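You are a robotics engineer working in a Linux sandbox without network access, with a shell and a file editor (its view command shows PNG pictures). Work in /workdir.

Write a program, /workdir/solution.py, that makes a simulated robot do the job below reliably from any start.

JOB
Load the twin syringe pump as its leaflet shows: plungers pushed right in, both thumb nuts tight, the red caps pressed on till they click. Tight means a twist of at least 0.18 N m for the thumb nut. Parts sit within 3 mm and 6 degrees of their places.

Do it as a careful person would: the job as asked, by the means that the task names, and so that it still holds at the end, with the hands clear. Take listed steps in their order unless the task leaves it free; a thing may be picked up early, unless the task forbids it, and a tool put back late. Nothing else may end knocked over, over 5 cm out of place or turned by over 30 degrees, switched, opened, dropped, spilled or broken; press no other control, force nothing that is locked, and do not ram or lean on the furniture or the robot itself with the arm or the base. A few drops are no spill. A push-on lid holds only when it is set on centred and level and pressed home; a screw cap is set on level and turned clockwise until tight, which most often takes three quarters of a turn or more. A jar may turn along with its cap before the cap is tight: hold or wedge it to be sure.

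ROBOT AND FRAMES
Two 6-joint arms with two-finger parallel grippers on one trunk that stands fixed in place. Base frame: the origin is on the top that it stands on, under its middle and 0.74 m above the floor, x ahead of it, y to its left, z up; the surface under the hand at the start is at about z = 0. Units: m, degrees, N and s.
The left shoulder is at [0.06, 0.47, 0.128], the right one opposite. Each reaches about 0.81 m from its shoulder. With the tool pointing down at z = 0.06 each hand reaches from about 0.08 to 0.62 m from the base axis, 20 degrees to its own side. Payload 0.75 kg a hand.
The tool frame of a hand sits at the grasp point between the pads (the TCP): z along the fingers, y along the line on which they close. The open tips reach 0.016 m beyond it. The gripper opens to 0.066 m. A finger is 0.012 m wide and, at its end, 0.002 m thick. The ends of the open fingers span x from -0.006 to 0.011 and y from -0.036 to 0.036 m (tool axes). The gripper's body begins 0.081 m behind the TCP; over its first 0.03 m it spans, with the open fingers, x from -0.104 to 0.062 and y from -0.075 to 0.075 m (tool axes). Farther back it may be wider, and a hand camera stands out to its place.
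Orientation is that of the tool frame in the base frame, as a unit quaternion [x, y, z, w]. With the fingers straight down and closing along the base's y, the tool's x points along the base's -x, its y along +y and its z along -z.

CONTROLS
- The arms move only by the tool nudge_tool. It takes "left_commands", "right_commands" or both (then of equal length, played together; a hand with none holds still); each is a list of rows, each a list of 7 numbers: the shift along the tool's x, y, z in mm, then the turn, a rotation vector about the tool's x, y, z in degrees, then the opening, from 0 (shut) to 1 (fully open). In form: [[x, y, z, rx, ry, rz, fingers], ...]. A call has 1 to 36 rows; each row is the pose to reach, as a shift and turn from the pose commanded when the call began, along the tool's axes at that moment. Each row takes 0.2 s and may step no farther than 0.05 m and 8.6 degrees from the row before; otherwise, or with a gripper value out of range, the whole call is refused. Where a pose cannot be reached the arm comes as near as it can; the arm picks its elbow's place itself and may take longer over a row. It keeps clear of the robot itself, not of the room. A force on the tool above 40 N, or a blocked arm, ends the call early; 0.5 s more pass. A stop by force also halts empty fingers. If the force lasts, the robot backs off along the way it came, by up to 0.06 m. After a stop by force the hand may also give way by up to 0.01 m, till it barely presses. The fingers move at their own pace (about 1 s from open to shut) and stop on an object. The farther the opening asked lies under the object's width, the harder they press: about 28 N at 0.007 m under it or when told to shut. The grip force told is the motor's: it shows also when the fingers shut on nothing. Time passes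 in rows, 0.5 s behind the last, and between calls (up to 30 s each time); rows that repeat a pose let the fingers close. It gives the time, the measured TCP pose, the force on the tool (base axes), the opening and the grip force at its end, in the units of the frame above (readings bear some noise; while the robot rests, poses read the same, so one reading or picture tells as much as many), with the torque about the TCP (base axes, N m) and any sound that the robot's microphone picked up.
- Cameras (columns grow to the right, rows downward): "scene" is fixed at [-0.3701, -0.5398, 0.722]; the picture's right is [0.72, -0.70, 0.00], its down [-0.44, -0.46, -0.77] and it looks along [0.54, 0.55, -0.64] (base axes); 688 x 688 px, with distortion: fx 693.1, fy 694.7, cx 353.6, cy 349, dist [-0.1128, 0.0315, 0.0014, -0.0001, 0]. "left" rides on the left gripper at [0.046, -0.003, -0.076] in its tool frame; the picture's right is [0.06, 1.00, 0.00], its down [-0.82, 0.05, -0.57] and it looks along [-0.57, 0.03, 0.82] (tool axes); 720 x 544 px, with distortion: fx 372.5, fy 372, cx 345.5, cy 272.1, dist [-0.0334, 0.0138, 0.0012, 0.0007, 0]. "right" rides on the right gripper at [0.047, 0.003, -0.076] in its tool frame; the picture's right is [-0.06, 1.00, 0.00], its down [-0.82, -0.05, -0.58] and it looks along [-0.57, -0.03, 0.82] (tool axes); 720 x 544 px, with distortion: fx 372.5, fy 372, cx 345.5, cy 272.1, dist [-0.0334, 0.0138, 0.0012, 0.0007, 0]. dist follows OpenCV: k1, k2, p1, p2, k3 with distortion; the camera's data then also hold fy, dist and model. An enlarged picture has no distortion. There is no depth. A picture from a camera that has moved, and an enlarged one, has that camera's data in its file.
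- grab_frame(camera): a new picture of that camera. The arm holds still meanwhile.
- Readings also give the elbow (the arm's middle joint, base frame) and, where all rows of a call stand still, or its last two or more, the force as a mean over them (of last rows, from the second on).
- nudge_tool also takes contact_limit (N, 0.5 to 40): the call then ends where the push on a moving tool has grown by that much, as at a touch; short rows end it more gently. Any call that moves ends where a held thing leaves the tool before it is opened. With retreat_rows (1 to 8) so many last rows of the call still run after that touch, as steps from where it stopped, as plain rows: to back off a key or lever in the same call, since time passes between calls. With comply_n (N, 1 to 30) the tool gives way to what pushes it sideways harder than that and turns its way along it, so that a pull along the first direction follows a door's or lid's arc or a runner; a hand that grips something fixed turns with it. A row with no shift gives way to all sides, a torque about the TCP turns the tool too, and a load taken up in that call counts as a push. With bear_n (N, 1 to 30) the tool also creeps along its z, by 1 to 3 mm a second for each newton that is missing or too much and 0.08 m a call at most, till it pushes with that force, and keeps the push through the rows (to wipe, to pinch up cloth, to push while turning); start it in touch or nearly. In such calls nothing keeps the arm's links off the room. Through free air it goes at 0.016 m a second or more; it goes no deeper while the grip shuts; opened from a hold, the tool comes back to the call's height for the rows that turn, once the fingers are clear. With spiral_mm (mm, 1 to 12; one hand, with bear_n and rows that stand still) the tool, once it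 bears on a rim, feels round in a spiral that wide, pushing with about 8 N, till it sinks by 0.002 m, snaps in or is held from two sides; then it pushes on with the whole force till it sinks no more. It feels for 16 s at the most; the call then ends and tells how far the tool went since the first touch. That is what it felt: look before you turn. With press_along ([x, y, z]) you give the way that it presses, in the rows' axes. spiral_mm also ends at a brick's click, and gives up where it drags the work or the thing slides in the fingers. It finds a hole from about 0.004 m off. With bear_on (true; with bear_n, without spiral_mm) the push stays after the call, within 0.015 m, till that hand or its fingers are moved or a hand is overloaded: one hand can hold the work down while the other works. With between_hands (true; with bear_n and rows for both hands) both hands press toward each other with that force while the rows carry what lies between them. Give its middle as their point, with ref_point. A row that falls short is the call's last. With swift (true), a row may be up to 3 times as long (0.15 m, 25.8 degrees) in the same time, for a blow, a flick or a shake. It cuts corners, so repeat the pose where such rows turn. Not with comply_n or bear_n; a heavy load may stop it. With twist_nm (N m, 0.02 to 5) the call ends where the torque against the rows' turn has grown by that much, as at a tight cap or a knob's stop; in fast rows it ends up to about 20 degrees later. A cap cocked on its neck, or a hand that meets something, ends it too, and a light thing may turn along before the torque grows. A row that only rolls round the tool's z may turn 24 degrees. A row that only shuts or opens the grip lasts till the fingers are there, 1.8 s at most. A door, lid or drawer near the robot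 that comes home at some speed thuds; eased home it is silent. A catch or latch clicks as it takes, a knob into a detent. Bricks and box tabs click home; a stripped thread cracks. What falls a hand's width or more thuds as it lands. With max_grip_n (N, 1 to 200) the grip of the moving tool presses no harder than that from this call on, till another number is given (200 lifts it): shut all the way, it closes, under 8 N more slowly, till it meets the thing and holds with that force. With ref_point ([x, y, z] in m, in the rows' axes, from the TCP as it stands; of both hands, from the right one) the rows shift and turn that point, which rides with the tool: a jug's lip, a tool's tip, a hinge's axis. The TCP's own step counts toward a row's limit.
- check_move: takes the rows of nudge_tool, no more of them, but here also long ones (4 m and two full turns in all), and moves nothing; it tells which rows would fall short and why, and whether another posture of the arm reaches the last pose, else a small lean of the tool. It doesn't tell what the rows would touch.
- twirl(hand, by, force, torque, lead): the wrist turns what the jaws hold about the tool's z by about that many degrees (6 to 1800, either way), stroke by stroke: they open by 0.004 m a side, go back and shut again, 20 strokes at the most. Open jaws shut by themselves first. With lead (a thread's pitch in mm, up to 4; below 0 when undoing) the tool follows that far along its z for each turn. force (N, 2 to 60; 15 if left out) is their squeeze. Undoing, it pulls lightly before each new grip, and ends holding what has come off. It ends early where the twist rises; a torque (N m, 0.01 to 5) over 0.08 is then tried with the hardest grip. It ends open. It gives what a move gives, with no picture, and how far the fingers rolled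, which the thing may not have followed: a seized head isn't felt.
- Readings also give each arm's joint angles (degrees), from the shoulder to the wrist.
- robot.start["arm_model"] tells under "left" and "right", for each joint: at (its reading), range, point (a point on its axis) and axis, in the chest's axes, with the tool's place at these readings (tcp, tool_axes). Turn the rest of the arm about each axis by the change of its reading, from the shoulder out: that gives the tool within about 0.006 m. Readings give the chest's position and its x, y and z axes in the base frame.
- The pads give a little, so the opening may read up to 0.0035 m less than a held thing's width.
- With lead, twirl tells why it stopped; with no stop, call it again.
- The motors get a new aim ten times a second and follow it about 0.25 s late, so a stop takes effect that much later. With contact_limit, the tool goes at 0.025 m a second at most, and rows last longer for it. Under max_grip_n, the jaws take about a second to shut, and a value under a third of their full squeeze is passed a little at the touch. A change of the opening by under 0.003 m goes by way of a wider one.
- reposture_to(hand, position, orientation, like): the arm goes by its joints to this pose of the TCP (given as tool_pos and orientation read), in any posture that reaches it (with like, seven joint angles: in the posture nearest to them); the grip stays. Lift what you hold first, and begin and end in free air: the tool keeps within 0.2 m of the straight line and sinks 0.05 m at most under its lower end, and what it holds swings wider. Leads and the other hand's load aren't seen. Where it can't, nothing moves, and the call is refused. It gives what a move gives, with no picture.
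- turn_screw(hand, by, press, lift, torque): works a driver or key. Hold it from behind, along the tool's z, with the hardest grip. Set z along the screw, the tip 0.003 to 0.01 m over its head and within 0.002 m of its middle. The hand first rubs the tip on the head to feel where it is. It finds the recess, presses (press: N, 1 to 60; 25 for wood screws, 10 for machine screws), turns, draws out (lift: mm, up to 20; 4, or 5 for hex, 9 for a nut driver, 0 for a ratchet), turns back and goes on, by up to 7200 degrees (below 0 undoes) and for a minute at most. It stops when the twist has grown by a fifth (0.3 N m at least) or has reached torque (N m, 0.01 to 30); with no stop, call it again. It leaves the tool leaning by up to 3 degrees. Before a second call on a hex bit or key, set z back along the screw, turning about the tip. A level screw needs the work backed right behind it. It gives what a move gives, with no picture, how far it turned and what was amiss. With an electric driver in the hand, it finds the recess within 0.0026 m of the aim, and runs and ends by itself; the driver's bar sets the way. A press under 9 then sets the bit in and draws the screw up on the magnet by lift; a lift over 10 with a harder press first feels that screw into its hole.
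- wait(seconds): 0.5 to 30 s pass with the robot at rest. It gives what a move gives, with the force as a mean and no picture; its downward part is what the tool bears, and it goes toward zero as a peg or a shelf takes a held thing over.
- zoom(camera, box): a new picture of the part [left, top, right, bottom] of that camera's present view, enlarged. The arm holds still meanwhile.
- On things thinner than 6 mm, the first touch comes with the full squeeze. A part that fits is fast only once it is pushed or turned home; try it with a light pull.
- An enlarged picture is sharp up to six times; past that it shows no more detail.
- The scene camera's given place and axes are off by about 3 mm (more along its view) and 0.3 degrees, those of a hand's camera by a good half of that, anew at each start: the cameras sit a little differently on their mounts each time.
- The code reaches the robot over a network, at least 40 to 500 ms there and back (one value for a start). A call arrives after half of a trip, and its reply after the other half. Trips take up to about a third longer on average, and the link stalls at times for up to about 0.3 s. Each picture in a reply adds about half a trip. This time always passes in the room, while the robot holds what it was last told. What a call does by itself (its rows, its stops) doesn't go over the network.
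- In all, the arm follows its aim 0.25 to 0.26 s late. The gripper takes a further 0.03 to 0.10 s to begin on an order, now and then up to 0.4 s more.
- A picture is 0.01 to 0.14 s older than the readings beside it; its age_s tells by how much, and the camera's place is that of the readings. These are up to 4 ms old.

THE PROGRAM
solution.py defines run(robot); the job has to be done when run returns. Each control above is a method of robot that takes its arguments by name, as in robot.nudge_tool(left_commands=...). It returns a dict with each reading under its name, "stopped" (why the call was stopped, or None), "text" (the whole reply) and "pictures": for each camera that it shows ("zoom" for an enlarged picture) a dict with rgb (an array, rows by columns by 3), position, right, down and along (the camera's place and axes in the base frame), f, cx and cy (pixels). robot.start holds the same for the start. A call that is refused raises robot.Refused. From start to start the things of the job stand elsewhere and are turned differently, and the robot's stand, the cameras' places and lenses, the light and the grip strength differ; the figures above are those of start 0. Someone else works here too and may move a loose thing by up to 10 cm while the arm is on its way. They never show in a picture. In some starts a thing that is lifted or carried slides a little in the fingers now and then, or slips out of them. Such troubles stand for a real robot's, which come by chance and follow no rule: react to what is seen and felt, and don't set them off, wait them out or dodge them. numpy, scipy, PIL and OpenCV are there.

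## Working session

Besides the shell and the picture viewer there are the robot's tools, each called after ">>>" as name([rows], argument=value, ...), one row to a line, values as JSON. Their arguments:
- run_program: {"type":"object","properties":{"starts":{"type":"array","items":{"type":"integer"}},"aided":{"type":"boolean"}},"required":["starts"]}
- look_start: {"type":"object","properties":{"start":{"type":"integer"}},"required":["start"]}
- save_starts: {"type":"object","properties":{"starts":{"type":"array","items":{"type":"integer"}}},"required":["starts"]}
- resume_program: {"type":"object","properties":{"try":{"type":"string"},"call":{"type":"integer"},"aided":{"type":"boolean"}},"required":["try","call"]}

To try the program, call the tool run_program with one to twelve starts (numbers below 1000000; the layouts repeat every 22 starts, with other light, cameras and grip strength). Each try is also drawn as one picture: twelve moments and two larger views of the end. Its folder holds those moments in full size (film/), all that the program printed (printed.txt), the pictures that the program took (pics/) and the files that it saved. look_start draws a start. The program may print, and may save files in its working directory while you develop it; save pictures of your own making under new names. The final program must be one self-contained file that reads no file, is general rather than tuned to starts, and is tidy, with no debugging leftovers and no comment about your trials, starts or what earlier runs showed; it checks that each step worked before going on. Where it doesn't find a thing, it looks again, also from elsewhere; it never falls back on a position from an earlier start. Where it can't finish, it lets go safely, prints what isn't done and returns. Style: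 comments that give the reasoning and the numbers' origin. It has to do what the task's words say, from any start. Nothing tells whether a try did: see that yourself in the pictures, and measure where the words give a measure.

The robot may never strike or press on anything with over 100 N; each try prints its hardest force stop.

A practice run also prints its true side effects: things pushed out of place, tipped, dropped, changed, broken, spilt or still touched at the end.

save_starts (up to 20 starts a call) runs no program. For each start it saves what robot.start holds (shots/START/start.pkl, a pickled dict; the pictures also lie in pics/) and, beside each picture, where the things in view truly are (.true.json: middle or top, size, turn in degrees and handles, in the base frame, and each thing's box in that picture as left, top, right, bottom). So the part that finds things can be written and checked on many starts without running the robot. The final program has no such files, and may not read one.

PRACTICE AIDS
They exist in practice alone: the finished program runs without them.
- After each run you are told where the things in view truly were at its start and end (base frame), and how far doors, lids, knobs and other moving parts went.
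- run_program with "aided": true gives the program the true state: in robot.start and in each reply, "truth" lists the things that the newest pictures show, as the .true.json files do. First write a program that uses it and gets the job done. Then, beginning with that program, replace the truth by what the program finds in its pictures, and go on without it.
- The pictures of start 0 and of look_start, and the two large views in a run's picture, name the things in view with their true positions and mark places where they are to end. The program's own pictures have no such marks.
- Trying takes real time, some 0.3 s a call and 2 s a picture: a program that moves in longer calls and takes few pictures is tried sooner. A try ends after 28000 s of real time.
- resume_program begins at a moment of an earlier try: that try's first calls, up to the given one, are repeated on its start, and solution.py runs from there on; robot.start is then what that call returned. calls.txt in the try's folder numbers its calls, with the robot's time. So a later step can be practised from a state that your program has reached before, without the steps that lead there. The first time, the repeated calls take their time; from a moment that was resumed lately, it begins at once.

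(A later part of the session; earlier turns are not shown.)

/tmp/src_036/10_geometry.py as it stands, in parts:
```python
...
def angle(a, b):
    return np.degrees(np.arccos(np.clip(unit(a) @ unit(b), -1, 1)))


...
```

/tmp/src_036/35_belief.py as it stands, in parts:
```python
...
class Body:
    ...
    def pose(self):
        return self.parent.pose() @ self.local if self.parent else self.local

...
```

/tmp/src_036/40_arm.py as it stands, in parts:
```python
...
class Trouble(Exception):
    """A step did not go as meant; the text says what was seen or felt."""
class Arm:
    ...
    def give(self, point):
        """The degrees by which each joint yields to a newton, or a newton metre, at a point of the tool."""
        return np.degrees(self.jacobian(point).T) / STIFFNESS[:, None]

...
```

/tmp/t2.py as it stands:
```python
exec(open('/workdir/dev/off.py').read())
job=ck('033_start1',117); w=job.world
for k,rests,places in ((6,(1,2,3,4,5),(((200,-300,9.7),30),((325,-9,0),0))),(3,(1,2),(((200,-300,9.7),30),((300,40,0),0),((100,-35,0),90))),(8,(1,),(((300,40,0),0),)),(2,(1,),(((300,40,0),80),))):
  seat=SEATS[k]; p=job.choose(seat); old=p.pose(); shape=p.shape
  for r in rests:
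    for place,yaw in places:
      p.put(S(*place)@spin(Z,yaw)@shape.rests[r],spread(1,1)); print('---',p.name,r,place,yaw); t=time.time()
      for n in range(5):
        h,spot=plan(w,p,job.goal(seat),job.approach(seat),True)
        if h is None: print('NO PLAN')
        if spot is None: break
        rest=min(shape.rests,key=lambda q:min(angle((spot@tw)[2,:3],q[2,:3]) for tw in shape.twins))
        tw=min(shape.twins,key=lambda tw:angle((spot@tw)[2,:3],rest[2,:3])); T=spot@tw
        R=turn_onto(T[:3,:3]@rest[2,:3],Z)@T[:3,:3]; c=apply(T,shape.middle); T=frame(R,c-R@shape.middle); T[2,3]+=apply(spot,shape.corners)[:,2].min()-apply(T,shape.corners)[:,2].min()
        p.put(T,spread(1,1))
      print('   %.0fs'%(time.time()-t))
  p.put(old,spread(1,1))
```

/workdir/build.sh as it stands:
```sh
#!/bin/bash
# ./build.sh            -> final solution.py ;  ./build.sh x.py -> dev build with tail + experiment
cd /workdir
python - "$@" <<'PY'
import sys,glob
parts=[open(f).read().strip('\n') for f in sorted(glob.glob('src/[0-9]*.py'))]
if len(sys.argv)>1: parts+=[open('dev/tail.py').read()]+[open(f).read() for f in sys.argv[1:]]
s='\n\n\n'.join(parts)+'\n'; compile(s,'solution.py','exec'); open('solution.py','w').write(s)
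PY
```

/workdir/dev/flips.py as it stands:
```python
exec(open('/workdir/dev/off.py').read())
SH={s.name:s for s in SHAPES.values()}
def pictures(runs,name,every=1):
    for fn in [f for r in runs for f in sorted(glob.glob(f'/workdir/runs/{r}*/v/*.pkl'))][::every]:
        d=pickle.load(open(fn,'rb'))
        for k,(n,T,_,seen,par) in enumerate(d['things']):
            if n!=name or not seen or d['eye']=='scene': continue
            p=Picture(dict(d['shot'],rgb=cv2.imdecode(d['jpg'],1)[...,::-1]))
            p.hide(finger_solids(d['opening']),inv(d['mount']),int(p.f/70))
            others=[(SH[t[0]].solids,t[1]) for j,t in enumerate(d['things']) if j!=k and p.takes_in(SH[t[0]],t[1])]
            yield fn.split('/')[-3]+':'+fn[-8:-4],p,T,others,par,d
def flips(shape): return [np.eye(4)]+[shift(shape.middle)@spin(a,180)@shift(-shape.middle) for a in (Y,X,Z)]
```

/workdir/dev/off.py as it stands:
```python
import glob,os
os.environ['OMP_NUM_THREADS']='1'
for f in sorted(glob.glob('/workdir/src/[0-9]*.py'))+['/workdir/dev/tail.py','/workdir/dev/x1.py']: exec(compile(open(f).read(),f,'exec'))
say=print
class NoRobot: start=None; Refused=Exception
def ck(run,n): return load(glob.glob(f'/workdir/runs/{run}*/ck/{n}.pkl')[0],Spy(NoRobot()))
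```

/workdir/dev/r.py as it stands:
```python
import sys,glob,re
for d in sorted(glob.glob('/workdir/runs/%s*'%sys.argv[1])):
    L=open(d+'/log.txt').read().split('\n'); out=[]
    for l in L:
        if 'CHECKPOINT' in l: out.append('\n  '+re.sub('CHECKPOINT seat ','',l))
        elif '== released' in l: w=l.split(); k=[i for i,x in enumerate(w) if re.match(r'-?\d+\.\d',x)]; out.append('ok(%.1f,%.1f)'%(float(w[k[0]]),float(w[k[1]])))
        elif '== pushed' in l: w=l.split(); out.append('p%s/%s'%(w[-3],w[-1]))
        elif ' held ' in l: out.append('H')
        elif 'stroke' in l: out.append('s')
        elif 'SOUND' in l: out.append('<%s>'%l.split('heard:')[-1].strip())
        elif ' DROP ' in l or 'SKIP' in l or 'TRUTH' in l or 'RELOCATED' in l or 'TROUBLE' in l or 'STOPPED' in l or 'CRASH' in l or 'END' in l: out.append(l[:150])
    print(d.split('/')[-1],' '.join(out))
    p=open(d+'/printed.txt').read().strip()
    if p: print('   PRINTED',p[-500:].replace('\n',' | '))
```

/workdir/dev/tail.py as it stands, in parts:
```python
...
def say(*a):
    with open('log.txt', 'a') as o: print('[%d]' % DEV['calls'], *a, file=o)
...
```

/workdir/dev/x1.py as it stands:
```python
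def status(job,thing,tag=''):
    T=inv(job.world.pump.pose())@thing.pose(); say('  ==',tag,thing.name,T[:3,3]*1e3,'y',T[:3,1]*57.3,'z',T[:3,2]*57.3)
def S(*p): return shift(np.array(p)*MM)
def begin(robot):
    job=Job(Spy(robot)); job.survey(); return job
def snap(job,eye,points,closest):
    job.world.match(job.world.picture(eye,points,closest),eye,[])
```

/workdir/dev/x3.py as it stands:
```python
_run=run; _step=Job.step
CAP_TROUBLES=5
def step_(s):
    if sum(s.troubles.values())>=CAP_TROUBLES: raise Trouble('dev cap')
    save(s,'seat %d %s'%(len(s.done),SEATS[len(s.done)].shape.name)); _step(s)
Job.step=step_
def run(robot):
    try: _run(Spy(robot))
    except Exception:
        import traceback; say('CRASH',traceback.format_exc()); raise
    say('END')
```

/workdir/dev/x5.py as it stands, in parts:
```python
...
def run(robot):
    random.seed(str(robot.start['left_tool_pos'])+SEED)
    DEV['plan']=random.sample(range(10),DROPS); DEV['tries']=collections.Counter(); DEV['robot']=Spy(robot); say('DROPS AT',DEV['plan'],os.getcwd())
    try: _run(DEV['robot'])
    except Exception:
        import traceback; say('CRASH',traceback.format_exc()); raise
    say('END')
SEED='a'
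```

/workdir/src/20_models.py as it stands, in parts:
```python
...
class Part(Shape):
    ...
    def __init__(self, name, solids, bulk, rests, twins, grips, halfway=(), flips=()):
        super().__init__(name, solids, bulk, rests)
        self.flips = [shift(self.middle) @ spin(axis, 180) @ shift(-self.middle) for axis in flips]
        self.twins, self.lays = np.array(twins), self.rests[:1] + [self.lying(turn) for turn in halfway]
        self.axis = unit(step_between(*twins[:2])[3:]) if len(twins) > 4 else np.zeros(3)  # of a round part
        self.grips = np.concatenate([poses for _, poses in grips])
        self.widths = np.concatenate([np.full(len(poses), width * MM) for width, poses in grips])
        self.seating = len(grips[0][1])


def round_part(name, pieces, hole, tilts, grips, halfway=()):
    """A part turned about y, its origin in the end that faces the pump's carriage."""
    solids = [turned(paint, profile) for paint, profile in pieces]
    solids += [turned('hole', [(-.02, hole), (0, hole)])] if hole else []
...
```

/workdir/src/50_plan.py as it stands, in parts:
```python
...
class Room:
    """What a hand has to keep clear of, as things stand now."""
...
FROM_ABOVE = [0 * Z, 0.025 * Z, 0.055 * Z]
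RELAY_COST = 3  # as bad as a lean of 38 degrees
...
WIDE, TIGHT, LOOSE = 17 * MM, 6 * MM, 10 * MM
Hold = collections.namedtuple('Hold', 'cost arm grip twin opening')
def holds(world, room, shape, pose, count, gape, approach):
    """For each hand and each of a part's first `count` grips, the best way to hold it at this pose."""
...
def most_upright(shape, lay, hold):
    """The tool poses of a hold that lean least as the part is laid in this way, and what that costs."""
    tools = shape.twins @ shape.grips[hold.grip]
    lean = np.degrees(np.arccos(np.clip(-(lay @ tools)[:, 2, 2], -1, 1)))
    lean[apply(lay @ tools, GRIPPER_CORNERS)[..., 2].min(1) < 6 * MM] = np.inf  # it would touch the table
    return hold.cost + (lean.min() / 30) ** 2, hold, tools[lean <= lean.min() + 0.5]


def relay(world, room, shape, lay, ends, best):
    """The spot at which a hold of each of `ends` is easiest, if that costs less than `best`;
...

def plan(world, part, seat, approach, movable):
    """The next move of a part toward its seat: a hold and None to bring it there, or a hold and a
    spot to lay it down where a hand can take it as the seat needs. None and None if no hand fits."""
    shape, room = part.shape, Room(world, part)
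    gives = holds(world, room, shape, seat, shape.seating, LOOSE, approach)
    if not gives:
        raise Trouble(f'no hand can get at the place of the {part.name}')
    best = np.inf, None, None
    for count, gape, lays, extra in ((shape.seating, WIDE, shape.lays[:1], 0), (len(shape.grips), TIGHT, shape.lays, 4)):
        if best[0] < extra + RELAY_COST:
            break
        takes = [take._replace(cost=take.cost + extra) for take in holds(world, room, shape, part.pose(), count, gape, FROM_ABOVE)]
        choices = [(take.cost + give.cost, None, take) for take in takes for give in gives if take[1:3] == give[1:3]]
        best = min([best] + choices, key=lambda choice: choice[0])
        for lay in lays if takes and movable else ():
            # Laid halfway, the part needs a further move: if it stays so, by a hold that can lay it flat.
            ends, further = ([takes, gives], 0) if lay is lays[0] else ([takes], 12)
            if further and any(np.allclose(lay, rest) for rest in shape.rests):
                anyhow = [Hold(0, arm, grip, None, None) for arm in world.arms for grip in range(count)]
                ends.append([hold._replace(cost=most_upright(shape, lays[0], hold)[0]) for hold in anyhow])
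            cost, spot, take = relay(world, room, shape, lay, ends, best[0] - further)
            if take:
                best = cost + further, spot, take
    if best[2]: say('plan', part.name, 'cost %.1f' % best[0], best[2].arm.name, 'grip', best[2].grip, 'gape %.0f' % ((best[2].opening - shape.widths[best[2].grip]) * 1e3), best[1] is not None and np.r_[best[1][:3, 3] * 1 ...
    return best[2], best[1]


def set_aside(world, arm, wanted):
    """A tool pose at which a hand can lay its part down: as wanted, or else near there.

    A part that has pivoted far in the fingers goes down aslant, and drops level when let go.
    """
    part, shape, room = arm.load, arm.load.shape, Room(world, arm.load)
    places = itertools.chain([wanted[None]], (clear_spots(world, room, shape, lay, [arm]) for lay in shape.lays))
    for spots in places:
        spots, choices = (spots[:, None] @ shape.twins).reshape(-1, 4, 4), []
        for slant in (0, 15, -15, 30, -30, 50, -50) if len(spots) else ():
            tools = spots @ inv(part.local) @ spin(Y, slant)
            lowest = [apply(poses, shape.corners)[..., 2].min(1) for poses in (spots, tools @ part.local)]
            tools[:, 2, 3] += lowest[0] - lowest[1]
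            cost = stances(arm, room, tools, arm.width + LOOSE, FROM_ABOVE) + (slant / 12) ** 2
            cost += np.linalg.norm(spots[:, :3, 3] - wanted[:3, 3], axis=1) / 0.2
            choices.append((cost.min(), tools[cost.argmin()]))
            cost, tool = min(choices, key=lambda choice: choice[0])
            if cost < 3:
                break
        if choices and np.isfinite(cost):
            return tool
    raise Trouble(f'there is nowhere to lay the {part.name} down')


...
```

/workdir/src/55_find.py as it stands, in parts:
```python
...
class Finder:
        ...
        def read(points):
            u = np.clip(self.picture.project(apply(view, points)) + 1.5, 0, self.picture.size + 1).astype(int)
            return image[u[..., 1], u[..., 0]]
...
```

```bash
cd /workdir && python - <<'E'
s=open('src/50_plan.py').read()
a=s.index('def plan('); b=s.index('def set_aside')
s=s[:a]+'''def stages(world, shape, pose, gives):
    """The ways in which a part at this pose can usefully be laid down: for each the lay, the holds
    that can go on from there (none where it tips over by itself), and a cost for the moves to come."""
    def rank(pose):
        return next((k for k, lay in enumerate(shape.lays) if shape.alike(pose, lay)), len(shape.lays))
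    yield shape.lays[0], [gives], 0
    anyhow = [Hold(0, arm, grip, None, None) for arm in world.arms for grip in range(len(shape.grips))]
    # Left the way up that it is, it can at least be put where there is room to turn it.
    for lay, further in [(lay, 12) for lay in shape.lays[1:rank(pose)]] + [
            (rest, 24) for rest in shape.rests[1:] if shape.alike(pose, rest)]:
        onward = [[hold._replace(cost=min(most_upright(shape, better, hold)[0] for better in shape.lays[:rank(lay)]))
                   for hold in anyhow]] if any(shape.alike(lay, rest) for rest in shape.rests) else []
        yield lay, onward, further


def plan(world, part, seat, approach, movable):
    """The next move of a part toward its seat: a hold and None to bring it there, or a hold and a
    spot to lay it down where a hand can take it as the seat needs. None and None if no hand fits."""
    shape, room = part.shape, Room(world, part)
    gives = holds(world, room, shape, seat, shape.seating, LOOSE, approach)
    if not gives:
        raise Trouble(f'no hand can get at the place of the {part.name}')
    best = np.inf, None, None
    for count, gape, extra in ((shape.seating, WIDE, 0), (len(shape.grips), TIGHT, 4)):
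        if best[0] < extra + RELAY_COST:
            break
        takes = [take._replace(cost=take.cost + extra) for take in holds(world, room, shape, part.pose(), count, gape, FROM_ABOVE)]
        choices = [(take.cost + give.cost, None, take) for take in takes for give in gives if take[1:3] == give[1:3]]
        best = min([best] + choices, key=lambda choice: choice[0])
        for lay, onward, further in stages(world, shape, part.pose(), gives) if takes and movable else ():
            cost, spot, take = relay(world, room, shape, lay, [takes] + onward, best[0] - further)
            if take:
                best = cost + further, spot, take
            if not extra:
                break
    if best[2]: say('plan', part.name, 'cost %.1f' % best[0], best[2].arm.name, 'grip', best[2].grip, 'gape %.0f' % ((best[2].opening - shape.widths[best[2].grip]) * 1e3), best[1] is not None and np.r_[best[1][:3, 3] * 1e3, best[1][2, :3]])
    return best[2], best[1]


'''+s[b:]
open('src/50_plan.py','w').write(s)
s=open('src/20_models.py').read()
s=s.replace("""        self.seating = len(grips[0][1])
""","""        self.seating = len(grips[0][1])

    def alike(self, one, other):
        \"\"\"Whether two poses have the same side up.\"\"\"
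        return angle((one @ self.twins)[:, 2, :3], other[2, :3]).min() < 20
""")
open('src/20_models.py','w').write(s)
s=open('/tmp/t2.py').read()
s=s.replace("rest=min(shape.rests,key=lambda q:min(angle((spot@tw)[2,:3],q[2,:3]) for tw in shape.twins))","rest=next((q for q in shape.rests if shape.alike(spot,q)),shape.rests[0])")
open('/tmp/t2.py','w').write(s)
E
python /tmp/t2.py | cut -c1-120
```

```text
--- yoke 1 (200, -300, 9.7) 30
plan yoke cost 40.1 right grip 115 gape 6 [287.   42.7  52.    1.    0.    0. ]
plan yoke cost 16.7 left grip 0 gape 6 False
   16s
--- yoke 1 (325, -9, 0) 0
plan yoke cost 41.1 right grip 46 gape 6 [287.   20.   34.6   0.    0.   -1. ]
plan yoke cost 40.9 right grip 46 gape 6 [287.   20.   34.6   0.    0.   -1. ]
plan yoke cost 40.9 right grip 46 gape 6 [287.   20.   34.6   0.    0.   -1. ]
plan yoke cost 40.9 right grip 46 gape 6 [287.   20.   34.6   0.    0.   -1. ]
plan yoke cost 40.9 right grip 46 gape 6 [287.   20.   34.6   0.    0.   -1. ]
   33s
--- yoke 2 (200, -300, 9.7) 30
plan yoke cost 38.4 right grip 307 gape 6 [318.  -62.7  52.    1.    0.    0. ]
plan yoke cost 18.1 right grip 1 gape 17 [287.  20.   0.   0.   0.   1.]
plan yoke cost 1.1 left grip 4 gape 17 False
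   16s
--- yoke 2 (325, -9, 0) 0
plan yoke cost 39.7 right grip 238 gape 6 [ 277.7 -100.    14.     0.     1.     0. ]
plan yoke cost 39.5 right grip 382 gape 6 [ 277.7 -100.    14.     0.     1.     0. ]
plan yoke cost 39.5 right grip 382 gape 6 [ 277.7 -100.    14.     0.     1.     0. ]
plan yoke cost 39.5 right grip 382 gape 6 [ 277.7 -100.    14.     0.     1.     0. ]
plan yoke cost 39.5 right grip 382 gape 6 [ 277.7 -100.    14.     0.     1.     0. ]
   40s
--- yoke 3 (200, -300, 9.7) 30
plan yoke cost 37.5 right grip 271 gape 6 [302.  -97.3  52.    1.    0.    0. ]
plan yoke cost 11.1 left grip 0 gape 17 False
   12s
--- yoke 3 (325, -9, 0) 0
plan yoke cost 40.9 right grip 226 gape 6 [312.3 -60.   30.    0.   -1.    0. ]
plan yoke cost 40.7 right grip 370 gape 6 [312.3 -60.   30.    0.   -1.    0. ]
plan yoke cost 40.7 right grip 370 gape 6 [312.3 -60.   30.    0.   -1.    0. ]
plan yoke cost 40.7 right grip 370 gape 6 [312.3 -60.   30.    0.   -1.    0. ]
plan yoke cost 40.7 right grip 370 gape 6 [312.3 -60.   30.    0.   -1.    0. ]
   54s
--- yoke 4 (200, -300, 9.7) 30
plan yoke cost 11.0 right grip 9 gape 17 False
   2s
--- yoke 4 (325, -9, 0) 0
plan yoke cost 38.9 right grip 340 gape 6 [279.4  11.   52.   -1.    0.    0. ]
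plan yoke cost 38.5 left grip 136 gape 6 [302.  157.3  52.   -1.    0.    0. ]
plan yoke cost 11.6 left grip 10 gape 17 False
   8s
--- yoke 5 (200, -300, 9.7) 30
plan yoke cost 38.8 right grip 76 gape 6 [299.    1.7  52.    1.    0.    0. ]
plan yoke cost 11.5 left grip 0 gape 17 False
   8s
--- yoke 5 (325, -9, 0) 0
plan yoke cost 17.9 left grip 127 gape 6 [216.  373.1   0.    0.    0.    1. ]
plan yoke cost 0.3 left grip 5 gape 17 False
   3s
--- thumb nut 1 (200, -300, 9.7) 30
plan thumb nut cost 21.0 right grip 17 gape 6 [307.5 -44.3   9.2   0.    0.7   0.7]
plan thumb nut cost 1.1 left grip 0 gape 17 False
   1s
--- thumb nut 1 (300, 40, 0) 0
plan thumb nut cost 20.9 right grip 8 gape 6 [ 192.5 -235.7   18.9    0.     0.7    0.7]
plan thumb nut cost 3.3 right grip 0 gape 17 [310.   0.   0.   0.   0.   1.]
plan thumb nut cost 0.1 left grip 0 gape 17 False
   2s
--- thumb nut 1 (100, -35, 0) 90
plan thumb nut cost 27.2 right grip 18 gape 6 [280.   15.1   9.2   0.    0.7   0.7]
plan thumb nut cost 0.2 left grip 0 gape 17 False
   2s
--- thumb nut 2 (200, -300, 9.7) 30
plan thumb nut cost 29.3 right grip 22 gape 6 [ 124.  -123.4   24.9    0.     1.    -0.2]
plan thumb nut cost 20.9 right grip 17 gape 6 [307.5 -44.3   9.2   0.    0.7   0.7]
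plan thumb nut cost 1.1 left grip 0 gape 17 False
   6s
--- thumb nut 2 (300, 40, 0) 0
plan thumb nut cost 36.5 left grip 1 gape 6 [370. 300.  14.   0.   0.  -1.]
plan thumb nut cost 30.0 left grip 4 gape 6 [136.  323.4  15.2   0.    1.   -0.2]
plan thumb nut cost 18.7 left grip 16 gape 6 [370. 300.   0.   0.   0.   1.]
plan thumb nut cost 0.1 left grip 0 gape 17 False
   10s
--- thumb nut 2 (100, -35, 0) 90
plan thumb nut cost 36.2 left grip 1 gape 6 [370. 300.  14.   0.   0.  -1.]
plan thumb nut cost 30.0 left grip 4 gape 6 [136.  323.4  15.2   0.    1.   -0.2]
plan thumb nut cost 18.7 left grip 16 gape 6 [370. 300.   0.   0.   0.   1.]
plan thumb nut cost 0.1 left grip 0 gape 17 False
   9s
--- cap 1 (300, 40, 0) 0
plan cap cost 21.4 right grip 52 gape 6 [ 125.8 -347.3   14.3    0.     0.6    0.8]
plan cap cost 3.8 right grip 5 gape 17 [310. -11.   6.   0.   0.   1.]
plan cap cost 0.2 left grip 16 gape 17 False
   7s
--- clamp bar 1 (300, 40, 0) 80
plan clamp bar cost 32.8 right grip 104 gape 6 [313.6 -22.    8.    0.    1.    0. ]
plan clamp bar cost 32.8 right grip 82 gape 6 [313.6 -22.    8.    0.    1.    0. ]
plan clamp bar cost 32.8 right grip 82 gape 6 [313.6 -22.    8.    0.    1.    0. ]
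plan clamp bar cost 32.8 right grip 82 gape 6 [313.6 -22.    8.    0.    1.    0. ]
plan clamp bar cost 32.8 right grip 82 gape 6 [313.6 -22.    8.    0.    1.    0. ]
   23s
```

```bash
cd /workdir && sed -i 's/(rest, 24) for rest/(rest, 100) for rest/' src/50_plan.py && python /tmp/t2.py | cut -c1-120 | grep -A6 "yoke . (325\|clamp bar 1" | head -50
```

```text
--- yoke 1 (325, -9, 0) 0
plan yoke cost 117.1 right grip 46 gape 6 [287.   20.   34.6   0.    0.   -1. ]
plan yoke cost 41.7 right grip 48 gape 6 [318.  -97.3  52.   -1.    0.    0. ]
plan yoke cost 12.9 left grip 10 gape 17 False
   11s
--- yoke 2 (200, -300, 9.7) 30
plan yoke cost 38.4 right grip 307 gape 6 [318.  -62.7  52.    1.    0.    0. ]
--
--- yoke 2 (325, -9, 0) 0
plan yoke cost 115.7 right grip 238 gape 6 [ 277.7 -100.    14.     0.     1.     0. ]
plan yoke cost 41.9 right grip 240 gape 6 [318.  -97.3  52.   -1.    0.    0. ]
plan yoke cost 12.9 left grip 10 gape 17 False
   17s
--- yoke 3 (200, -300, 9.7) 30
plan yoke cost 37.5 right grip 271 gape 6 [302.  -97.3  52.    1.    0.    0. ]
--
--- yoke 3 (325, -9, 0) 0
plan yoke cost 116.9 right grip 226 gape 6 [312.3 -60.   30.    0.   -1.    0. ]
plan yoke cost 41.6 left grip 396 gape 6 [327.3 312.   52.    1.    0.    0. ]
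plan yoke cost 11.5 left grip 0 gape 17 False
   15s
--- yoke 4 (200, -300, 9.7) 30
plan yoke cost 11.0 right grip 9 gape 17 False
--
--- yoke 4 (325, -9, 0) 0
plan yoke cost 114.9 right grip 340 gape 6 [279.4  11.   52.   -1.    0.    0. ]
plan yoke cost 114.5 left grip 136 gape 6 [302.  157.3  52.   -1.    0.    0. ]
plan yoke cost 11.6 left grip 10 gape 17 False
   9s
--- yoke 5 (200, -300, 9.7) 30
plan yoke cost 114.8 right grip 76 gape 6 [299.    1.7  52.    1.    0.    0. ]
--
--- yoke 5 (325, -9, 0) 0
plan yoke cost 17.9 left grip 127 gape 6 [216.  373.1   0.    0.    0.    1. ]
plan yoke cost 0.3 left grip 5 gape 17 False
   2s
--- thumb nut 1 (200, -300, 9.7) 30
plan thumb nut cost 21.0 right grip 17 gape 6 [307.5 -44.3   9.2   0.    0.7   0.7]
plan thumb nut cost 1.1 left grip 0 gape 17 False
--
--- clamp bar 1 (300, 40, 0) 80
plan clamp bar cost 48.0 right grip 104 gape 6 [ 400.  -243.1    6.1    0.     0.8    0.6]
plan clamp bar cost 10.5 right grip 47 gape 6 [ 104.5 -117.2   23.8    0.     0.     1. ]
plan clamp bar cost 1.1 left grip 6 gape 17 False
   11s
```

```bash
cd /workdir && sed -i "s/DEV\['plan'\]=random.sample(range(10),DROPS);/DEV['plan']=[random.choice([3,7])]+random.sample([0,1,2,4,5,6,8,9],DROPS-1);/" dev/x5.py && ./build.sh dev/x1.py dev/x5.py
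```

```text
(no output)
```

>>> run_program(starts=[2,4,8,9], aided=true)

```text
start 2: the program ran to its end; ended at 2239 s after 1490 calls; force stops 0; side effects: none; picture: runs/037_start2/film.png
truly, at the start (base frame, m): syringe pump middle [0.18, 0.12, 0.056], turned -90.0 degrees; syringe barrel middle [0.112, -0.102, 0.029], turned -97.0 degrees; plunger middle [0.217, -0.108, 0.029], turned -101.0 degrees; syringe barrel middle [0.162, -0.104, 0.029], turned -95.0 degrees; plunger middle [0.267, -0.11, 0.029], turned -79.0 degrees; clamp bar middle [0.012, -0.29, 0.005], turned -138.0 degrees; pusher yoke middle [0.345, -0.249, 0.017], turned 30.0 degrees; tip cap middle [0.108, -0.213, 0.029], turned -2.0 degrees; thumb nut middle [0.213, -0.217, 0.017], turned 88.0 degrees; tip cap middle [0.153, -0.215, 0.029], turned -2.0 degrees; thumb nut middle [0.314, -0.159, 0.007], turned -81.0 degrees; parts board middle [0.189, -0.196, 0.013], turned -92.0 degrees; yellow collection tube middle [0.267, -0.552, 0.043], turned -90.0 degrees; blue collection tube middle [0.311, -0.552, 0.043], turned -90.0 degrees; red collection tube middle [0.355, -0.552, 0.043], turned -90.0 degrees
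truly, at the end (base frame, m): syringe pump middle [0.176, 0.153, 0.056], turned -88.0 degrees; syringe barrel middle [0.14, 0.195, 0.082], turned -72.0 degrees; plunger middle [0.141, 0.164, 0.081], turned -87.0 degrees; syringe barrel middle [0.208, 0.198, 0.082], turned -135.0 degrees; plunger middle [0.209, 0.167, 0.081], turned -72.0 degrees; clamp bar middle [0.018, -0.382, 0.005], turned -137.0 degrees; pusher yoke middle [0.178, 0.095, 0.083], turned -86.0 degrees; tip cap middle [0.206, 0.251, 0.082], turned 2.0 degrees; thumb nut middle [0.361, 0.384, 0.007], turned 89.0 degrees; tip cap middle [0.138, 0.248, 0.082], turned -178.0 degrees; thumb nut middle [0.175, 0.165, 0.107], turned -177.0 degrees; blue collection tube middle [0.311, -0.552, 0.043], turned -90.0 degrees; red collection tube middle [0.355, -0.552, 0.043], turned -90.0 degrees; extraction cartridge middle [0.313, -0.599, 0.043], turned -90.0 degrees; extraction cartridge middle [0.355, -0.598, 0.043], turned -90.0 degrees; yellow collection tube middle [0.267, -0.552, 0.043], turned -90.0 degrees
trying again: the fingers do not get round the barrel
trying again: the picture does not show the clamp bar as expected
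trying again: not found: clamp bar
trying again: not found: clamp bar
trying again: not found: clamp bar
trying again: not found: clamp bar
trying again: test drop
trying again: the picture does not show the thumb nut and the pump as expected
trying again: the picture does not show the thumb nut and the pump as expected
trying again: the fingers have slid off the thumb nut
trying again: the picture does not show the thumb nut and the pump as expected
trying again: test drop
trying again: test drop

start 4: the program ran to its end; ended at 1342 s after 885 calls; force stops 0; side effects: none; picture: runs/037_start4/film.png
truly, at the start (base frame, m): syringe pump middle [0.18, 0.12, 0.056], turned -90.0 degrees; syringe barrel middle [0.08, -0.114, 0.029], turned -95.0 degrees; plunger middle [0.185, -0.117, 0.029], turned -107.0 degrees; syringe barrel middle [0.13, -0.114, 0.029], turned -94.0 degrees; plunger middle [0.235, -0.117, 0.029], turned -89.0 degrees; clamp bar middle [0.012, -0.285, 0.01], turned 122.0 degrees; pusher yoke middle [0.145, -0.325, 0.027], turned 165.0 degrees; tip cap middle [0.08, -0.225, 0.029], turned 0.0 degrees; thumb nut middle [0.185, -0.225, 0.017], turned 90.0 degrees; tip cap middle [0.125, -0.225, 0.029], turned 0.0 degrees; green collection tube middle [0.399, -0.552, 0.043], turned -90.0 degrees; red collection tube middle [0.355, -0.552, 0.043], turned -90.0 degrees; vacuum gauge middle [0.449, -0.552, 0.03], turned -90.0 degrees; extraction cartridge middle [0.399, -0.6, 0.043], turned -90.0 degrees; blue collection tube middle [0.311, -0.552, 0.043], turned -90.0 degrees; extraction cartridge middle [0.355, -0.598, 0.043], turned -90.0 degrees
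truly, at the end (base frame, m): syringe pump middle [0.18, 0.12, 0.056], turned -90.0 degrees; syringe barrel middle [0.214, 0.164, 0.082], turned -106.0 degrees; plunger middle [0.146, 0.133, 0.081], turned -92.0 degrees; syringe barrel middle [0.146, 0.164, 0.082], turned -99.0 degrees; plunger middle [0.214, 0.133, 0.081], turned -95.0 degrees; clamp bar middle [0.181, 0.132, 0.096], turned -90.0 degrees; pusher yoke middle [0.181, 0.062, 0.083], turned -90.0 degrees; tip cap middle [0.214, 0.217, 0.082], turned 0.0 degrees; thumb nut middle [0.18, 0.132, 0.107], turned 7.0 degrees; tip cap middle [0.146, 0.217, 0.082], turned 0.0 degrees; thumb nut middle [0.18, 0.054, 0.108], turned -157.0 degrees; blue collection tube middle [0.311, -0.552, 0.043], turned -90.0 degrees; red collection tube middle [0.355, -0.552, 0.043], turned -90.0 degrees; yellow collection tube middle [0.267, -0.552, 0.043], turned -90.0 degrees; extraction cartridge middle [0.313, -0.599, 0.043], turned -90.0 degrees; extraction cartridge middle [0.355, -0.598, 0.043], turned -90.0 degrees
trying again: test drop
trying again: test drop
trying again: test drop

start 8: the program ran to its end; ended at 1652 s after 844 calls; force stops 2, the hardest at 68 N; side effects: none; picture: runs/037_start8/film.png
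truly, at the start (base frame, m): syringe pump middle [0.18, 0.12, 0.056], turned -90.0 degrees; syringe barrel middle [0.08, -0.114, 0.029], turned -94.0 degrees; plunger middle [0.185, -0.117, 0.029], turned -93.0 degrees; syringe barrel middle [0.13, -0.114, 0.029], turned -93.0 degrees; plunger middle [0.235, -0.116, 0.029], turned -75.0 degrees; clamp bar middle [0.097, -0.34, 0.015], turned 96.0 degrees; pusher yoke middle [0.24, -0.417, 0.022], turned 179.0 degrees; tip cap middle [0.08, -0.225, 0.029], turned 0.0 degrees; thumb nut middle [0.167, -0.217, 0.017], turned -65.0 degrees; tip cap middle [0.125, -0.225, 0.029], turned 0.0 degrees; thumb nut middle [0.28, -0.325, 0.009], turned 28.0 degrees; green collection tube middle [0.399, -0.552, 0.043], turned -90.0 degrees; red collection tube middle [0.355, -0.552, 0.043], turned -90.0 degrees; vacuum gauge middle [0.449, -0.552, 0.03], turned -90.0 degrees; extraction cartridge middle [0.399, -0.6, 0.043], turned -90.0 degrees; blue collection tube middle [0.311, -0.552, 0.043], turned -90.0 degrees
truly, at the end (base frame, m): syringe pump middle [0.18, 0.12, 0.056], turned -90.0 degrees; syringe barrel middle [0.214, 0.164, 0.082], turned -12.0 degrees; plunger middle [0.146, 0.132, 0.081], turned -90.0 degrees; syringe barrel middle [0.146, 0.164, 0.082], turned -87.0 degrees; plunger middle [0.214, 0.132, 0.081], turned 0.0 degrees; clamp bar middle [0.091, -0.338, 0.015], turned 98.0 degrees; pusher yoke middle [0.18, 0.062, 0.083], turned -90.0 degrees; tip cap middle [0.214, 0.216, 0.082], turned -180.0 degrees; thumb nut middle [0.18, 0.132, 0.107], turned -44.0 degrees; tip cap middle [0.146, 0.216, 0.082], turned -180.0 degrees; thumb nut middle [0.277, -0.325, 0.007], turned 27.0 degrees; blue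 collection tube middle [0.311, -0.552, 0.043], turned -90.0 degrees; red collection tube middle [0.355, -0.552, 0.043], turned -90.0 degrees; extraction cartridge middle [0.313, -0.599, 0.043], turned -90.0 degrees; extraction cartridge middle [0.355, -0.598, 0.043], turned -90.0 degrees; yellow collection tube middle [0.267, -0.552, 0.043], turned -90.0 degrees
trying again: the fingers do not get round the clamp bar
trying again: the right arm was stopped on its way: stopped in row 2 (right hand): the force on the tool passed its limit at 68 N (the readings are from after the stop); the commanded pose is now the measured one
trying again: the fingers do not get round the clamp bar
trying again: the fingers do not get round the clamp bar
trying again: the right arm refused a move: row 1 steps farther than a row can; nothing moved
trying again: the right arm was stopped on its way: stopped in row 14 (right hand): the force on the tool passed its limit at 50 N (the readings are from after the stop); the commanded pose is now the measured one
trying again: the picture does not show the thumb nut as expected
trying again: test drop
trying again: the picture does not show the thumb nut as expected
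trying again: the picture does not show the thumb nut as expected
trying again: the picture does not show the thumb nut as expected
trying again: the picture does not show the thumb nut as expected
trying again: the picture does not show the thumb nut as expected
trying again: test drop

start 9: the program ran to its end; ended at 1569 s after 952 calls; force stops 0; side effects: none; picture: runs/037_start9/film.png
truly, at the start (base frame, m): syringe pump middle [0.18, 0.12, 0.056], turned -90.0 degrees; syringe barrel middle [0.08, -0.114, 0.029], turned -94.0 degrees; plunger middle [0.185, -0.116, 0.029], turned -86.0 degrees; syringe barrel middle [0.13, -0.113, 0.029], turned -93.0 degrees; plunger middle [0.235, -0.116, 0.029], turned -65.0 degrees; clamp bar middle [-0.017, -0.298, 0.005], turned 170.0 degrees; pusher yoke middle [0.297, -0.217, 0.022], turned -8.0 degrees; tip cap middle [0.08, -0.225, 0.029], turned 0.0 degrees; thumb nut middle [0.185, -0.225, 0.017], turned 90.0 degrees; tip cap middle [0.125, -0.225, 0.029], turned 0.0 degrees; thumb nut middle [0.313, -0.307, 0.007], turned -123.0 degrees; red collection tube middle [0.355, -0.552, 0.043], turned -90.0 degrees; green collection tube middle [0.399, -0.552, 0.043], turned -90.0 degrees; blue collection tube middle [0.311, -0.552, 0.043], turned -90.0 degrees; vacuum gauge middle [0.449, -0.552, 0.03], turned -90.0 degrees; extraction cartridge middle [0.355, -0.598, 0.043], turned -90.0 degrees
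truly, at the end (base frame, m): syringe pump middle [0.18, 0.12, 0.056], turned -90.0 degrees; syringe barrel middle [0.214, 0.164, 0.082], turned -100.0 degrees; plunger middle [0.146, 0.133, 0.081], turned -4.0 degrees; syringe barrel middle [0.146, 0.165, 0.082], turned -104.0 degrees; plunger middle [0.214, 0.133, 0.081], turned -87.0 degrees; clamp bar middle [0.181, 0.132, 0.096], turned -90.0 degrees; pusher yoke middle [0.167, -0.033, 0.028], turned 90.0 degrees; tip cap middle [0.08, -0.225, 0.029], turned 0.0 degrees; thumb nut middle [0.18, 0.132, 0.107], turned 23.0 degrees; tip cap middle [0.125, -0.225, 0.029], turned 0.0 degrees; thumb nut middle [0.28, -0.07, 0.009], turned -91.0 degrees; yellow collection tube middle [0.267, -0.552, 0.043], turned -90.0 degrees; blue collection tube middle [0.311, -0.552, 0.043], turned -90.0 degrees; red collection tube middle [0.355, -0.552, 0.043], turned -90.0 degrees; extraction cartridge middle [0.269, -0.599, 0.043], turned -90.0 degrees; extraction cartridge middle [0.313, -0.599, 0.043], turned -90.0 degrees
trying again: test drop
trying again: no hand can take the yoke as it lies
trying again: the picture does not show the yoke as expected
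trying again: the yoke is the other way round than it seemed
trying again: the picture does not show the yoke as expected
trying again: the fingers do not get round the thumb nut
trying again: the fingers do not get round the thumb nut
trying again: test drop
trying again: the picture does not show the thumb nut as expected
trying again: the picture does not show the thumb nut as expected
trying again: the fingers do not get round the cap
trying again: the fingers do not get round the cap
trying again: the fingers do not get round the cap
trying again: the fingers do not get round the cap
trying again: the fingers do not get round the cap
trying again: the fingers do not get round the cap
trying again: the fingers do not get round the cap
trying again: the fingers do not get round the cap
trying again: the fingers do not get round the cap
trying again: the fingers do not get round the cap
```

```bash
cd /workdir && sed -i "s/^    if p: print.*//" dev/r.py && python dev/r.py 037 | sed 's/TROUBLE test drop//; s/the picture does not show/NOSHOW/; s/ as expected//' | cut -c1-420
```

```text
037_start2 
  [26] 0 barrel [51] TROUBLE the fingers do not get round the barrel 
  [51] 0 barrel [55] TRUTH before [([112.0, -102.0, 29.0], -97.0, 90), ([162.0, -104.0, 29.0], -95.0, 90)] [61] RELOCATED barrel [ 161.1 -105.5   28.4] up in its axes [ -0.7  -0.3 100. ] H p-0.4/0.5 ok(0.3,0.3) 
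  [97] 1 barrel H p-0.1/0.7 ok(0.3,0.4) 
  [135] 2 clamp bar [139] TROUBLE NOSHOW the clamp bar 
  [139] 2 clamp bar [143] TRUTH before [([18.0, -382.0, 5.0], -137.0, 0)] [188] TROUBLE not found: clamp bar 
  [188] 2 clamp bar [191] TRUTH before [([18.0, -382.0, 5.0], -137.0, 0)] [224] TROUBLE not found: clamp bar 
  [224] 2 clamp bar [227] TRUTH before [([18.0, -382.0, 5.0], -137.0, 0)] [260] TROUBLE not found: clamp bar 
  [260] 2 clamp bar [263] TRUTH before [([18.0, -382.0, 5.0], -137.0, 0)] [296] TROUBLE not found: clamp bar [296] SKIP seat 2 
  [298] 3 thumb nut H H p-1.4/0.2 s s s s s s s s ok(-6.0,0.2) 
  [492] 4 plunger H p30.7/1.6 p-1.6/0.8 ok(-1.5,0.7) 
  [542] 5 plunger H p27.2/1.1 p-1.6/1.2 ok(-1.6,0.9) 
  [594] 6 yoke H p1.2/1.0 ok(0.4,0.6) 
  [634] 7 thumb nut H [652] DROP thumb nut row 4 of 14 at [ 227.6 -150.9   95.3] [654]  
  [654] 7 thumb nut [659] TRUTH before [([227.0, -170.0, 17.0], -103.0, 180), ([180.0, 132.0, 107.0], -179.0, 0)] [665] RELOCATED thumb nut [ 228.1 -172.5   16.1] up in its axes [ -0.    0.1 100. ] H p5.9/2.5 p3.7/2.8 p-5.2/0.7 s s s [829] TROUBLE NOSHOW the thumb nut and the pump 
  [829] 7 thumb nut [839] TRUTH before [([184.0, 61.0, 108.0], -82.0, 180), ([181.0, 138.0, 107.0], -178.0, 0)] [845] RELOCATED thumb nut [186.2  59.3 103.3] up in its axes [ -0.2  -0.3 100. ] H H p-2.8/1.2 s s s [1000] TROUBLE NOSHOW the thumb nut and the pump 
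  [1000] 7 thumb nut [1009] TRUTH before [([178.0, 88.0, 108.0], -11.0, 180), ([175.0, 165.0, 107.0], -177.0, 0)] [1015] RELOCATED thumb nut [181.1  86.2 103.3] up in its axes [ -1.    0.8 100. ] H H p-0.7/1.5 s s s s s [1210] TROUBLE the fingers have slid off the thumb nut 
  [1210] 7 thumb nut [1214] TRUTH before [([178.0, 88.0, 108.0], 14.0, 180), ([175.0, 165.0, 107.0], -177.0, 0)] [1220] RELOCATED thumb nut [181.1  86.5 103.2] up in its axes [ -0.7   0.7 100. ] H H p2.6/2.7 p1.1/4.3 [1313] TROUBLE NOSHOW the thumb nut and the pump [1313] SKIP seat 7 
  [1327] 8 cap H [1344] DROP cap row 3 of 14 at [ 129.  -172.8   84.1] [1346]  
  [1346] 8 cap [1351] TRUTH before [([131.0, -175.0, 17.0], -2.0, 90), ([153.0, -215.0, 29.0], -2.0, 90)] [1358] RELOCATED cap [ 131.1 -175.9   14.9] up in its axes [  0.3  -0.4 100. ] H H <snap> ok(-1.8,2.1) 
  [1415] 9 cap H [1437] DROP cap row 8 of 25 at [246.8 -60.1 150.6] [1439]  
  [1439] 9 cap [1443] TRUTH before [([246.0, -61.0, 16.0], -5.0, 90), ([138.0, 248.0, 82.0], -178.0, 90)] [1454] RELOCATED cap [247.1 -61.9  15.1] up in its axes [ -2.2  -1.  100. ] H <snap> ok(-1.7,1.2) [1490] END
037_start4 
  [30] 0 barrel H p-0.2/0.8 ok(0.2,0.4) 
  [69] 1 barrel H p0.1/0.6 ok(0.2,0.4) 
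  [107] 2 clamp bar H [120] DROP clamp bar row 9 of 20 at [ 105.  -114.3  107.5] [122]  
  [122] 2 clamp bar [127] TRUTH before [([104.0, -125.0, 29.0], 163.0, 0)] [133] RELOCATED clamp bar [ 109.2 -124.    29.4] up in its axes [ -0.1  -1.8 100. ] H p0.2/0.6 ok(1.0,0.5) 
  [179] 3 thumb nut H H p-1.1/0.3 s s s s s s s s ok(-6.3,0.2) 
  [382] 4 plunger H p28.3/0.3 p-0.6/1.8 ok(-0.4,2.0) 
  [434] 5 plunger H p28.1/1.0 p-0.5/1.1 ok(-0.4,1.4) 
  [483] 6 yoke H p1.3/1.0 ok(-0.1,0.8) 
  [525] 7 thumb nut H [541] DROP thumb nut row 13 of 20 at [298.2 -55.7 149.7] <thud> [543]  
  [543] 7 thumb nut [547] TRUTH before [([180.0, 132.0, 107.0], 7.0, 0), ([294.0, -56.0, 7.0], 165.0, 0)] [553] RELOCATED thumb nut [298.9 -54.4   7.2] up in its axes [  0.   -0.1 100. ] H p-0.9/0.5 s s s s s s s s ok(-5.6,0.5) 
  [730] 8 cap H H <snap> ok(-0.7,1.6) 
  [787] 9 cap H H [834] DROP cap row 3 of 16 at [316.2  35.9  81.7] [836]  
  [836] 9 cap [841] TRUTH before [([352.0, -70.0, 7.0], 110.0, 90), ([146.0, 217.0, 82.0], 0.0, 90)] [850] RELOCATED cap [357.8 -69.5  11.1] up in its axes [ 0.5  3.6 99.9] H <snap> ok(-1.4,1.3) [885] END
037_start8 
  [24] 0 barrel H p-0.3/0.2 ok(-0.6,0.1) 
  [70] 1 barrel H p0.0/0.6 ok(-0.1,0.4) 
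  [112] 2 clamp bar [125] TROUBLE the fingers do not get round the clamp bar 
  [125] 2 clamp bar [129] TRUTH before [([97.0, -340.0, 15.0], 96.0, 0)] [135] RELOCATED clamp bar [  99.8 -343.3   15.3] up in its axes [ -0.    1.2 100. ] [151] STOPPED nudge_tool stopped in row 2 (right hand): the force on the tool passed its limit at 68 N (the readings are from after the stop); the com [151] TROUBLE the right arm was stopped on its way: stopped in row 2 (right hand): the force on the tool passed 
  [151] 2 clamp bar [155] TRUTH before [([98.0, -339.0, 15.0], 98.0, 0)] [161] RELOCATED clamp bar [ 100.5 -342.2   15.2] up in its axes [  0.1   1.1 100. ] [176] TROUBLE the fingers do not get round the clamp bar 
  [176] 2 clamp bar [180] TRUTH before [([98.0, -339.0, 15.0], 98.0, 0)] [186] RELOCATED clamp bar [ 100.5 -342.3   15.5] up in its axes [  0.1   1.2 100. ] [203] TROUBLE the fingers do not get round the clamp bar 
  [203] 2 clamp bar [207] TRUTH before [([98.0, -339.0, 15.0], 98.0, 0)] [213] RELOCATED clamp bar [ 100.5 -340.9   15.1] up in its axes [-0.3  3.3 99.9] [230] TROUBLE the right arm refused a move: row 1 steps farther than a row can; nothing moved [230] SKIP seat 2 
  [232] 3 thumb nut [239] STOPPED nudge_tool stopped in row 14 (right hand): the force on the tool passed its limit at 50 N (the readings are from after the stop); the co [239] TROUBLE the right arm was stopped on its way: stopped in row 14 (right hand): the force on the tool passed its limit at 50 N (the readings are f 
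  [239] 3 thumb nut [243] TRUTH before [([167.0, -217.0, 17.0], -65.0, 0), ([280.0, -325.0, 9.0], 28.0, 23)] [249] RELOCATED thumb nut [ 169.3 -218.1   17.1] up in its axes [ -0.1   0.  100. ] [260] TROUBLE NOSHOW the thumb nut 
  [260] 3 thumb nut [264] TRUTH before [([167.0, -217.0, 17.0], -65.0, 0), ([280.0, -325.0, 9.0], 28.0, 23)] [270] RELOCATED thumb nut [ 279.4 -326.6   16.3] up in its axes [ 5.   8.3 99.5] H H p-1.1/0.2 s s s s s s s s ok(-5.7,0.4) 
  [464] 4 plunger H p27.2/2.5 p-1.5/0.7 ok(-1.3,1.4) 
  [518] 5 plunger H [529] DROP plunger row 4 of 10 at [228.9 -55.8 101.1] <thud> [531]  
  [531] 5 plunger [536] TRUTH before [([146.0, 134.0, 81.0], -93.0, 90), ([189.0, -65.0, 25.0], -15.0, 107)] [542] RELOCATED plunger [188.9 -65.9  24.7] up in its axes [ -0.9 -29.2  95.6] H p29.1/1.1 p-2.0/1.2 ok(-1.7,0.7) 
  [593] 6 yoke H p2.3/0.4 ok(0.1,0.3) 
  [641] 7 thumb nut [646] TROUBLE NOSHOW the thumb nut 
  [646] 7 thumb nut [650] TRUTH before [([180.0, 132.0, 107.0], -44.0, 0), ([280.0, -325.0, 9.0], 28.0, 23)] [656] RELOCATED thumb nut [ 278.7 -328.3   19.5] up in its axes [13.8 13.2 98.2] [659] TROUBLE NOSHOW the thumb nut 
  [659] 7 thumb nut [663] TRUTH before [([180.0, 132.0, 107.0], -44.0, 0), ([280.0, -325.0, 9.0], 28.0, 23)] [669] RELOCATED thumb nut [ 281.2 -326.2   20. ] up in its axes [12.2  6.1 99.1] [677] TROUBLE NOSHOW the thumb nut 
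  [677] 7 thumb nut [681] TRUTH before [([180.0, 132.0, 107.0], -44.0, 0), ([280.0, -325.0, 9.0], 28.0, 23)] [687] RELOCATED thumb nut [ 279.6 -327.8   18.7] up in its axes [17.5 15.7 97.2] [690] TROUBLE NOSHOW the thumb nut 
  [690] 7 thumb nut [694] TRUTH before [([180.0, 132.0, 107.0], -44.0, 0), ([280.0, -325.0, 9.0], 28.0, 23)] [700] RELOCATED thumb nut [ 281.6 -326.2   20.5] up in its axes [14.2 10.  98.5] [705] TROUBLE NOSHOW the thumb nut [705] SKIP seat 7 
  [708] 8 cap H H <snap> ok(-1.1,1.1) 
  [772] 9 cap H [793] DROP cap row 12 of 16 at [251.2 -32.6  97. ] <thud> [795]  
  [795] 9 cap [800] TRUTH before [([238.0, -58.0, 17.0], -2.0, 90), ([146.0, 216.0, 82.0], -180.0, 90)] [807] RELOCATED cap [239.8 -58.   16.3] up in its axes [  0.4   0.8 100. ] H <snap> ok(-0.3,2.2) [843] END
037_start9 
  [27] 0 barrel H p-0.3/0.9 ok(-0.6,0.7) 
  [67] 1 barrel H p-0.1/0.7 ok(-0.2,0.7) 
  [110] 2 clamp bar H H p0.2/0.8 ok(1.1,0.5) 
  [182] 3 thumb nut H H p-1.6/0.5 s s s s s s s s ok(-6.3,0.2) 
  [403] 4 plunger H p87.3/7.9 p28.8/0.2 p-0.2/0.7 ok(0.1,0.7) 
  [471] 5 plunger H p30.2/1.9 p-0.7/1.5 ok(-0.0,0.9) 
  [529] 6 yoke H [545] DROP yoke row 17 of 20 at [170.8  26.2 200.7] [547]  
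  [547] 6 yoke [551] TRUTH before [([167.0, -33.0, 28.0], 90.0, 131)] [565] RELOCATED yoke [169.4 -36.7  30.8] up in its axes [ -1.6   0.1 100. ] [565] TROUBLE no hand can take the yoke as it lies 
  [565] 6 yoke [569] TRUTH before [([167.0, -33.0, 28.0], 90.0, 131)] [583] RELOCATED yoke [169.1 -28.1  34.3] up in its axes [  0.1 -93.4 -35.8] [587] TROUBLE NOSHOW the yoke 
  [587] 6 yoke [591] TRUTH before [([167.0, -33.0, 28.0], 90.0, 131)] [597] RELOCATED yoke [169.4 -27.2  31.9] up in its axes [ -0.6 -91.1 -41.2] [603] TROUBLE the yoke is the other way round than it seemed 
  [603] 6 yoke [607] TRUTH before [([167.0, -33.0, 28.0], 90.0, 131)] [615] RELOCATED yoke [170.6 -27.3  39.2] up in its axes [  2.4 -86.1 -50.7] [621] TROUBLE NOSHOW the yoke [621] SKIP seat 6 
  [624] 7 thumb nut [637] TROUBLE the fingers do not get round the thumb nut 
  [637] 7 thumb nut [641] TRUTH before [([180.0, 132.0, 107.0], 23.0, 0), ([316.0, -311.0, 7.0], -122.0, 0)] [647] RELOCATED thumb nut [ 321.4 -312.1    7.9] up in its axes [  0.    0.1 100. ] [660] TROUBLE the fingers do not get round the thumb nut 
  [660] 7 thumb nut [664] TRUTH before [([180.0, 132.0, 107.0], 23.0, 0), ([316.0, -311.0, 7.0], -122.0, 0)] [670] RELOCATED thumb nut [ 321.6 -311.8    7.9] up in its axes [  0.1  -0.1 100. ] H [687] DROP thumb nut row 11 of 20 at [381.9 -66.  112.5] [689]  
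  [689] 7 thumb nut [694] TRUTH before [([180.0, 132.0, 107.0], 23.0, 0), ([280.0, -70.0, 9.0], -91.0, 23)] [700] RELOCATED thumb nut [283.8 -72.1   9.7] up in its axes [-4.   0.2 99.9] [704] TROUBLE NOSHOW the thumb nut 
  [704] 7 thumb nut [709] TRUTH before [([180.0, 132.0, 107.0], 23.0, 0), ([280.0, -70.0, 9.0], -91.0, 23)] [715] RELOCATED thumb nut [284.5 -70.9   7.7] up in its axes [ -0.3   0.2 100. ] [722] TROUBLE NOSHOW the thumb nut [722] SKIP seat 7 
  [725] 8 cap [739] TROUBLE the fingers do not get round the cap 
  [739] 8 cap [743] TRUTH before [([80.0, -225.0, 29.0], 0.0, 90), ([125.0, -225.0, 29.0], 0.0, 90)] [750] RELOCATED cap [ 129.2 -226.5   27.3] up in its axes [  0.   -0.5 100. ] [763] TROUBLE the fingers do not get round the cap 
  [763] 8 cap [767] TRUTH before [([80.0, -225.0, 29.0], 0.0, 90), ([125.0, -225.0, 29.0], 0.0, 90)] [774] RELOCATED cap [  83.7 -227.    27.3] up in its axes [  0.3  -0.4 100. ] [787] TROUBLE the fingers do not get round the cap 
  [787] 8 cap [791] TRUTH before [([80.0, -225.0, 29.0], 0.0, 90), ([125.0, -225.0, 29.0], 0.0, 90)] [798] RELOCATED cap [ 129.  -226.6   27.2] up in its axes [  0.1  -0.5 100. ] [811] TROUBLE the fingers do not get round the cap 
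  [811] 8 cap [815] TRUTH before [([80.0, -225.0, 29.0], 0.0, 90), ([125.0, -225.0, 29.0], 0.0, 90)] [822] RELOCATED cap [  83.7 -227.    27.2] up in its axes [ -0.1  -0.2 100. ] [835] TROUBLE the fingers do not get round the cap [835] SKIP seat 8 
  [838] 9 cap [852] TROUBLE the fingers do not get round the cap 
  [852] 9 cap [856] TRUTH before [([80.0, -225.0, 29.0], 0.0, 90), ([125.0, -225.0, 29.0], 0.0, 90)] [863] RELOCATED cap [  83.6 -227.    26.9] up in its axes [  0.2  -0.1 100. ] [876] TROUBLE the fingers do not get round the cap 
  [876] 9 cap [880] TRUTH before [([80.0, -225.0, 29.0], 0.0, 90), ([125.0, -225.0, 29.0], 0.0, 90)] [887] RELOCATED cap [  83.6 -227.    26.9] up in its axes [ -0.1  -0.4 100. ] [900] TROUBLE the fingers do not get round the cap 
  [900] 9 cap [904] TRUTH before [([80.0, -225.0, 29.0], 0.0, 90), ([125.0, -225.0, 29.0], 0.0, 90)] [911] RELOCATED cap [  83.6 -227.    26.8] up in its axes [ -0.1  -0.4 100. ] [924] TROUBLE the fingers do not get round the cap 
  [924] 9 cap [928] TRUTH before [([80.0, -225.0, 29.0], 0.0, 90), ([125.0, -225.0, 29.0], 0.0, 90)] [935] RELOCATED cap [  83.6 -227.    26.8] up in its axes [  0.1  -0.3 100. ] [948] TROUBLE the fingers do not get round the cap [948] SKIP seat 9 [952] END
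```

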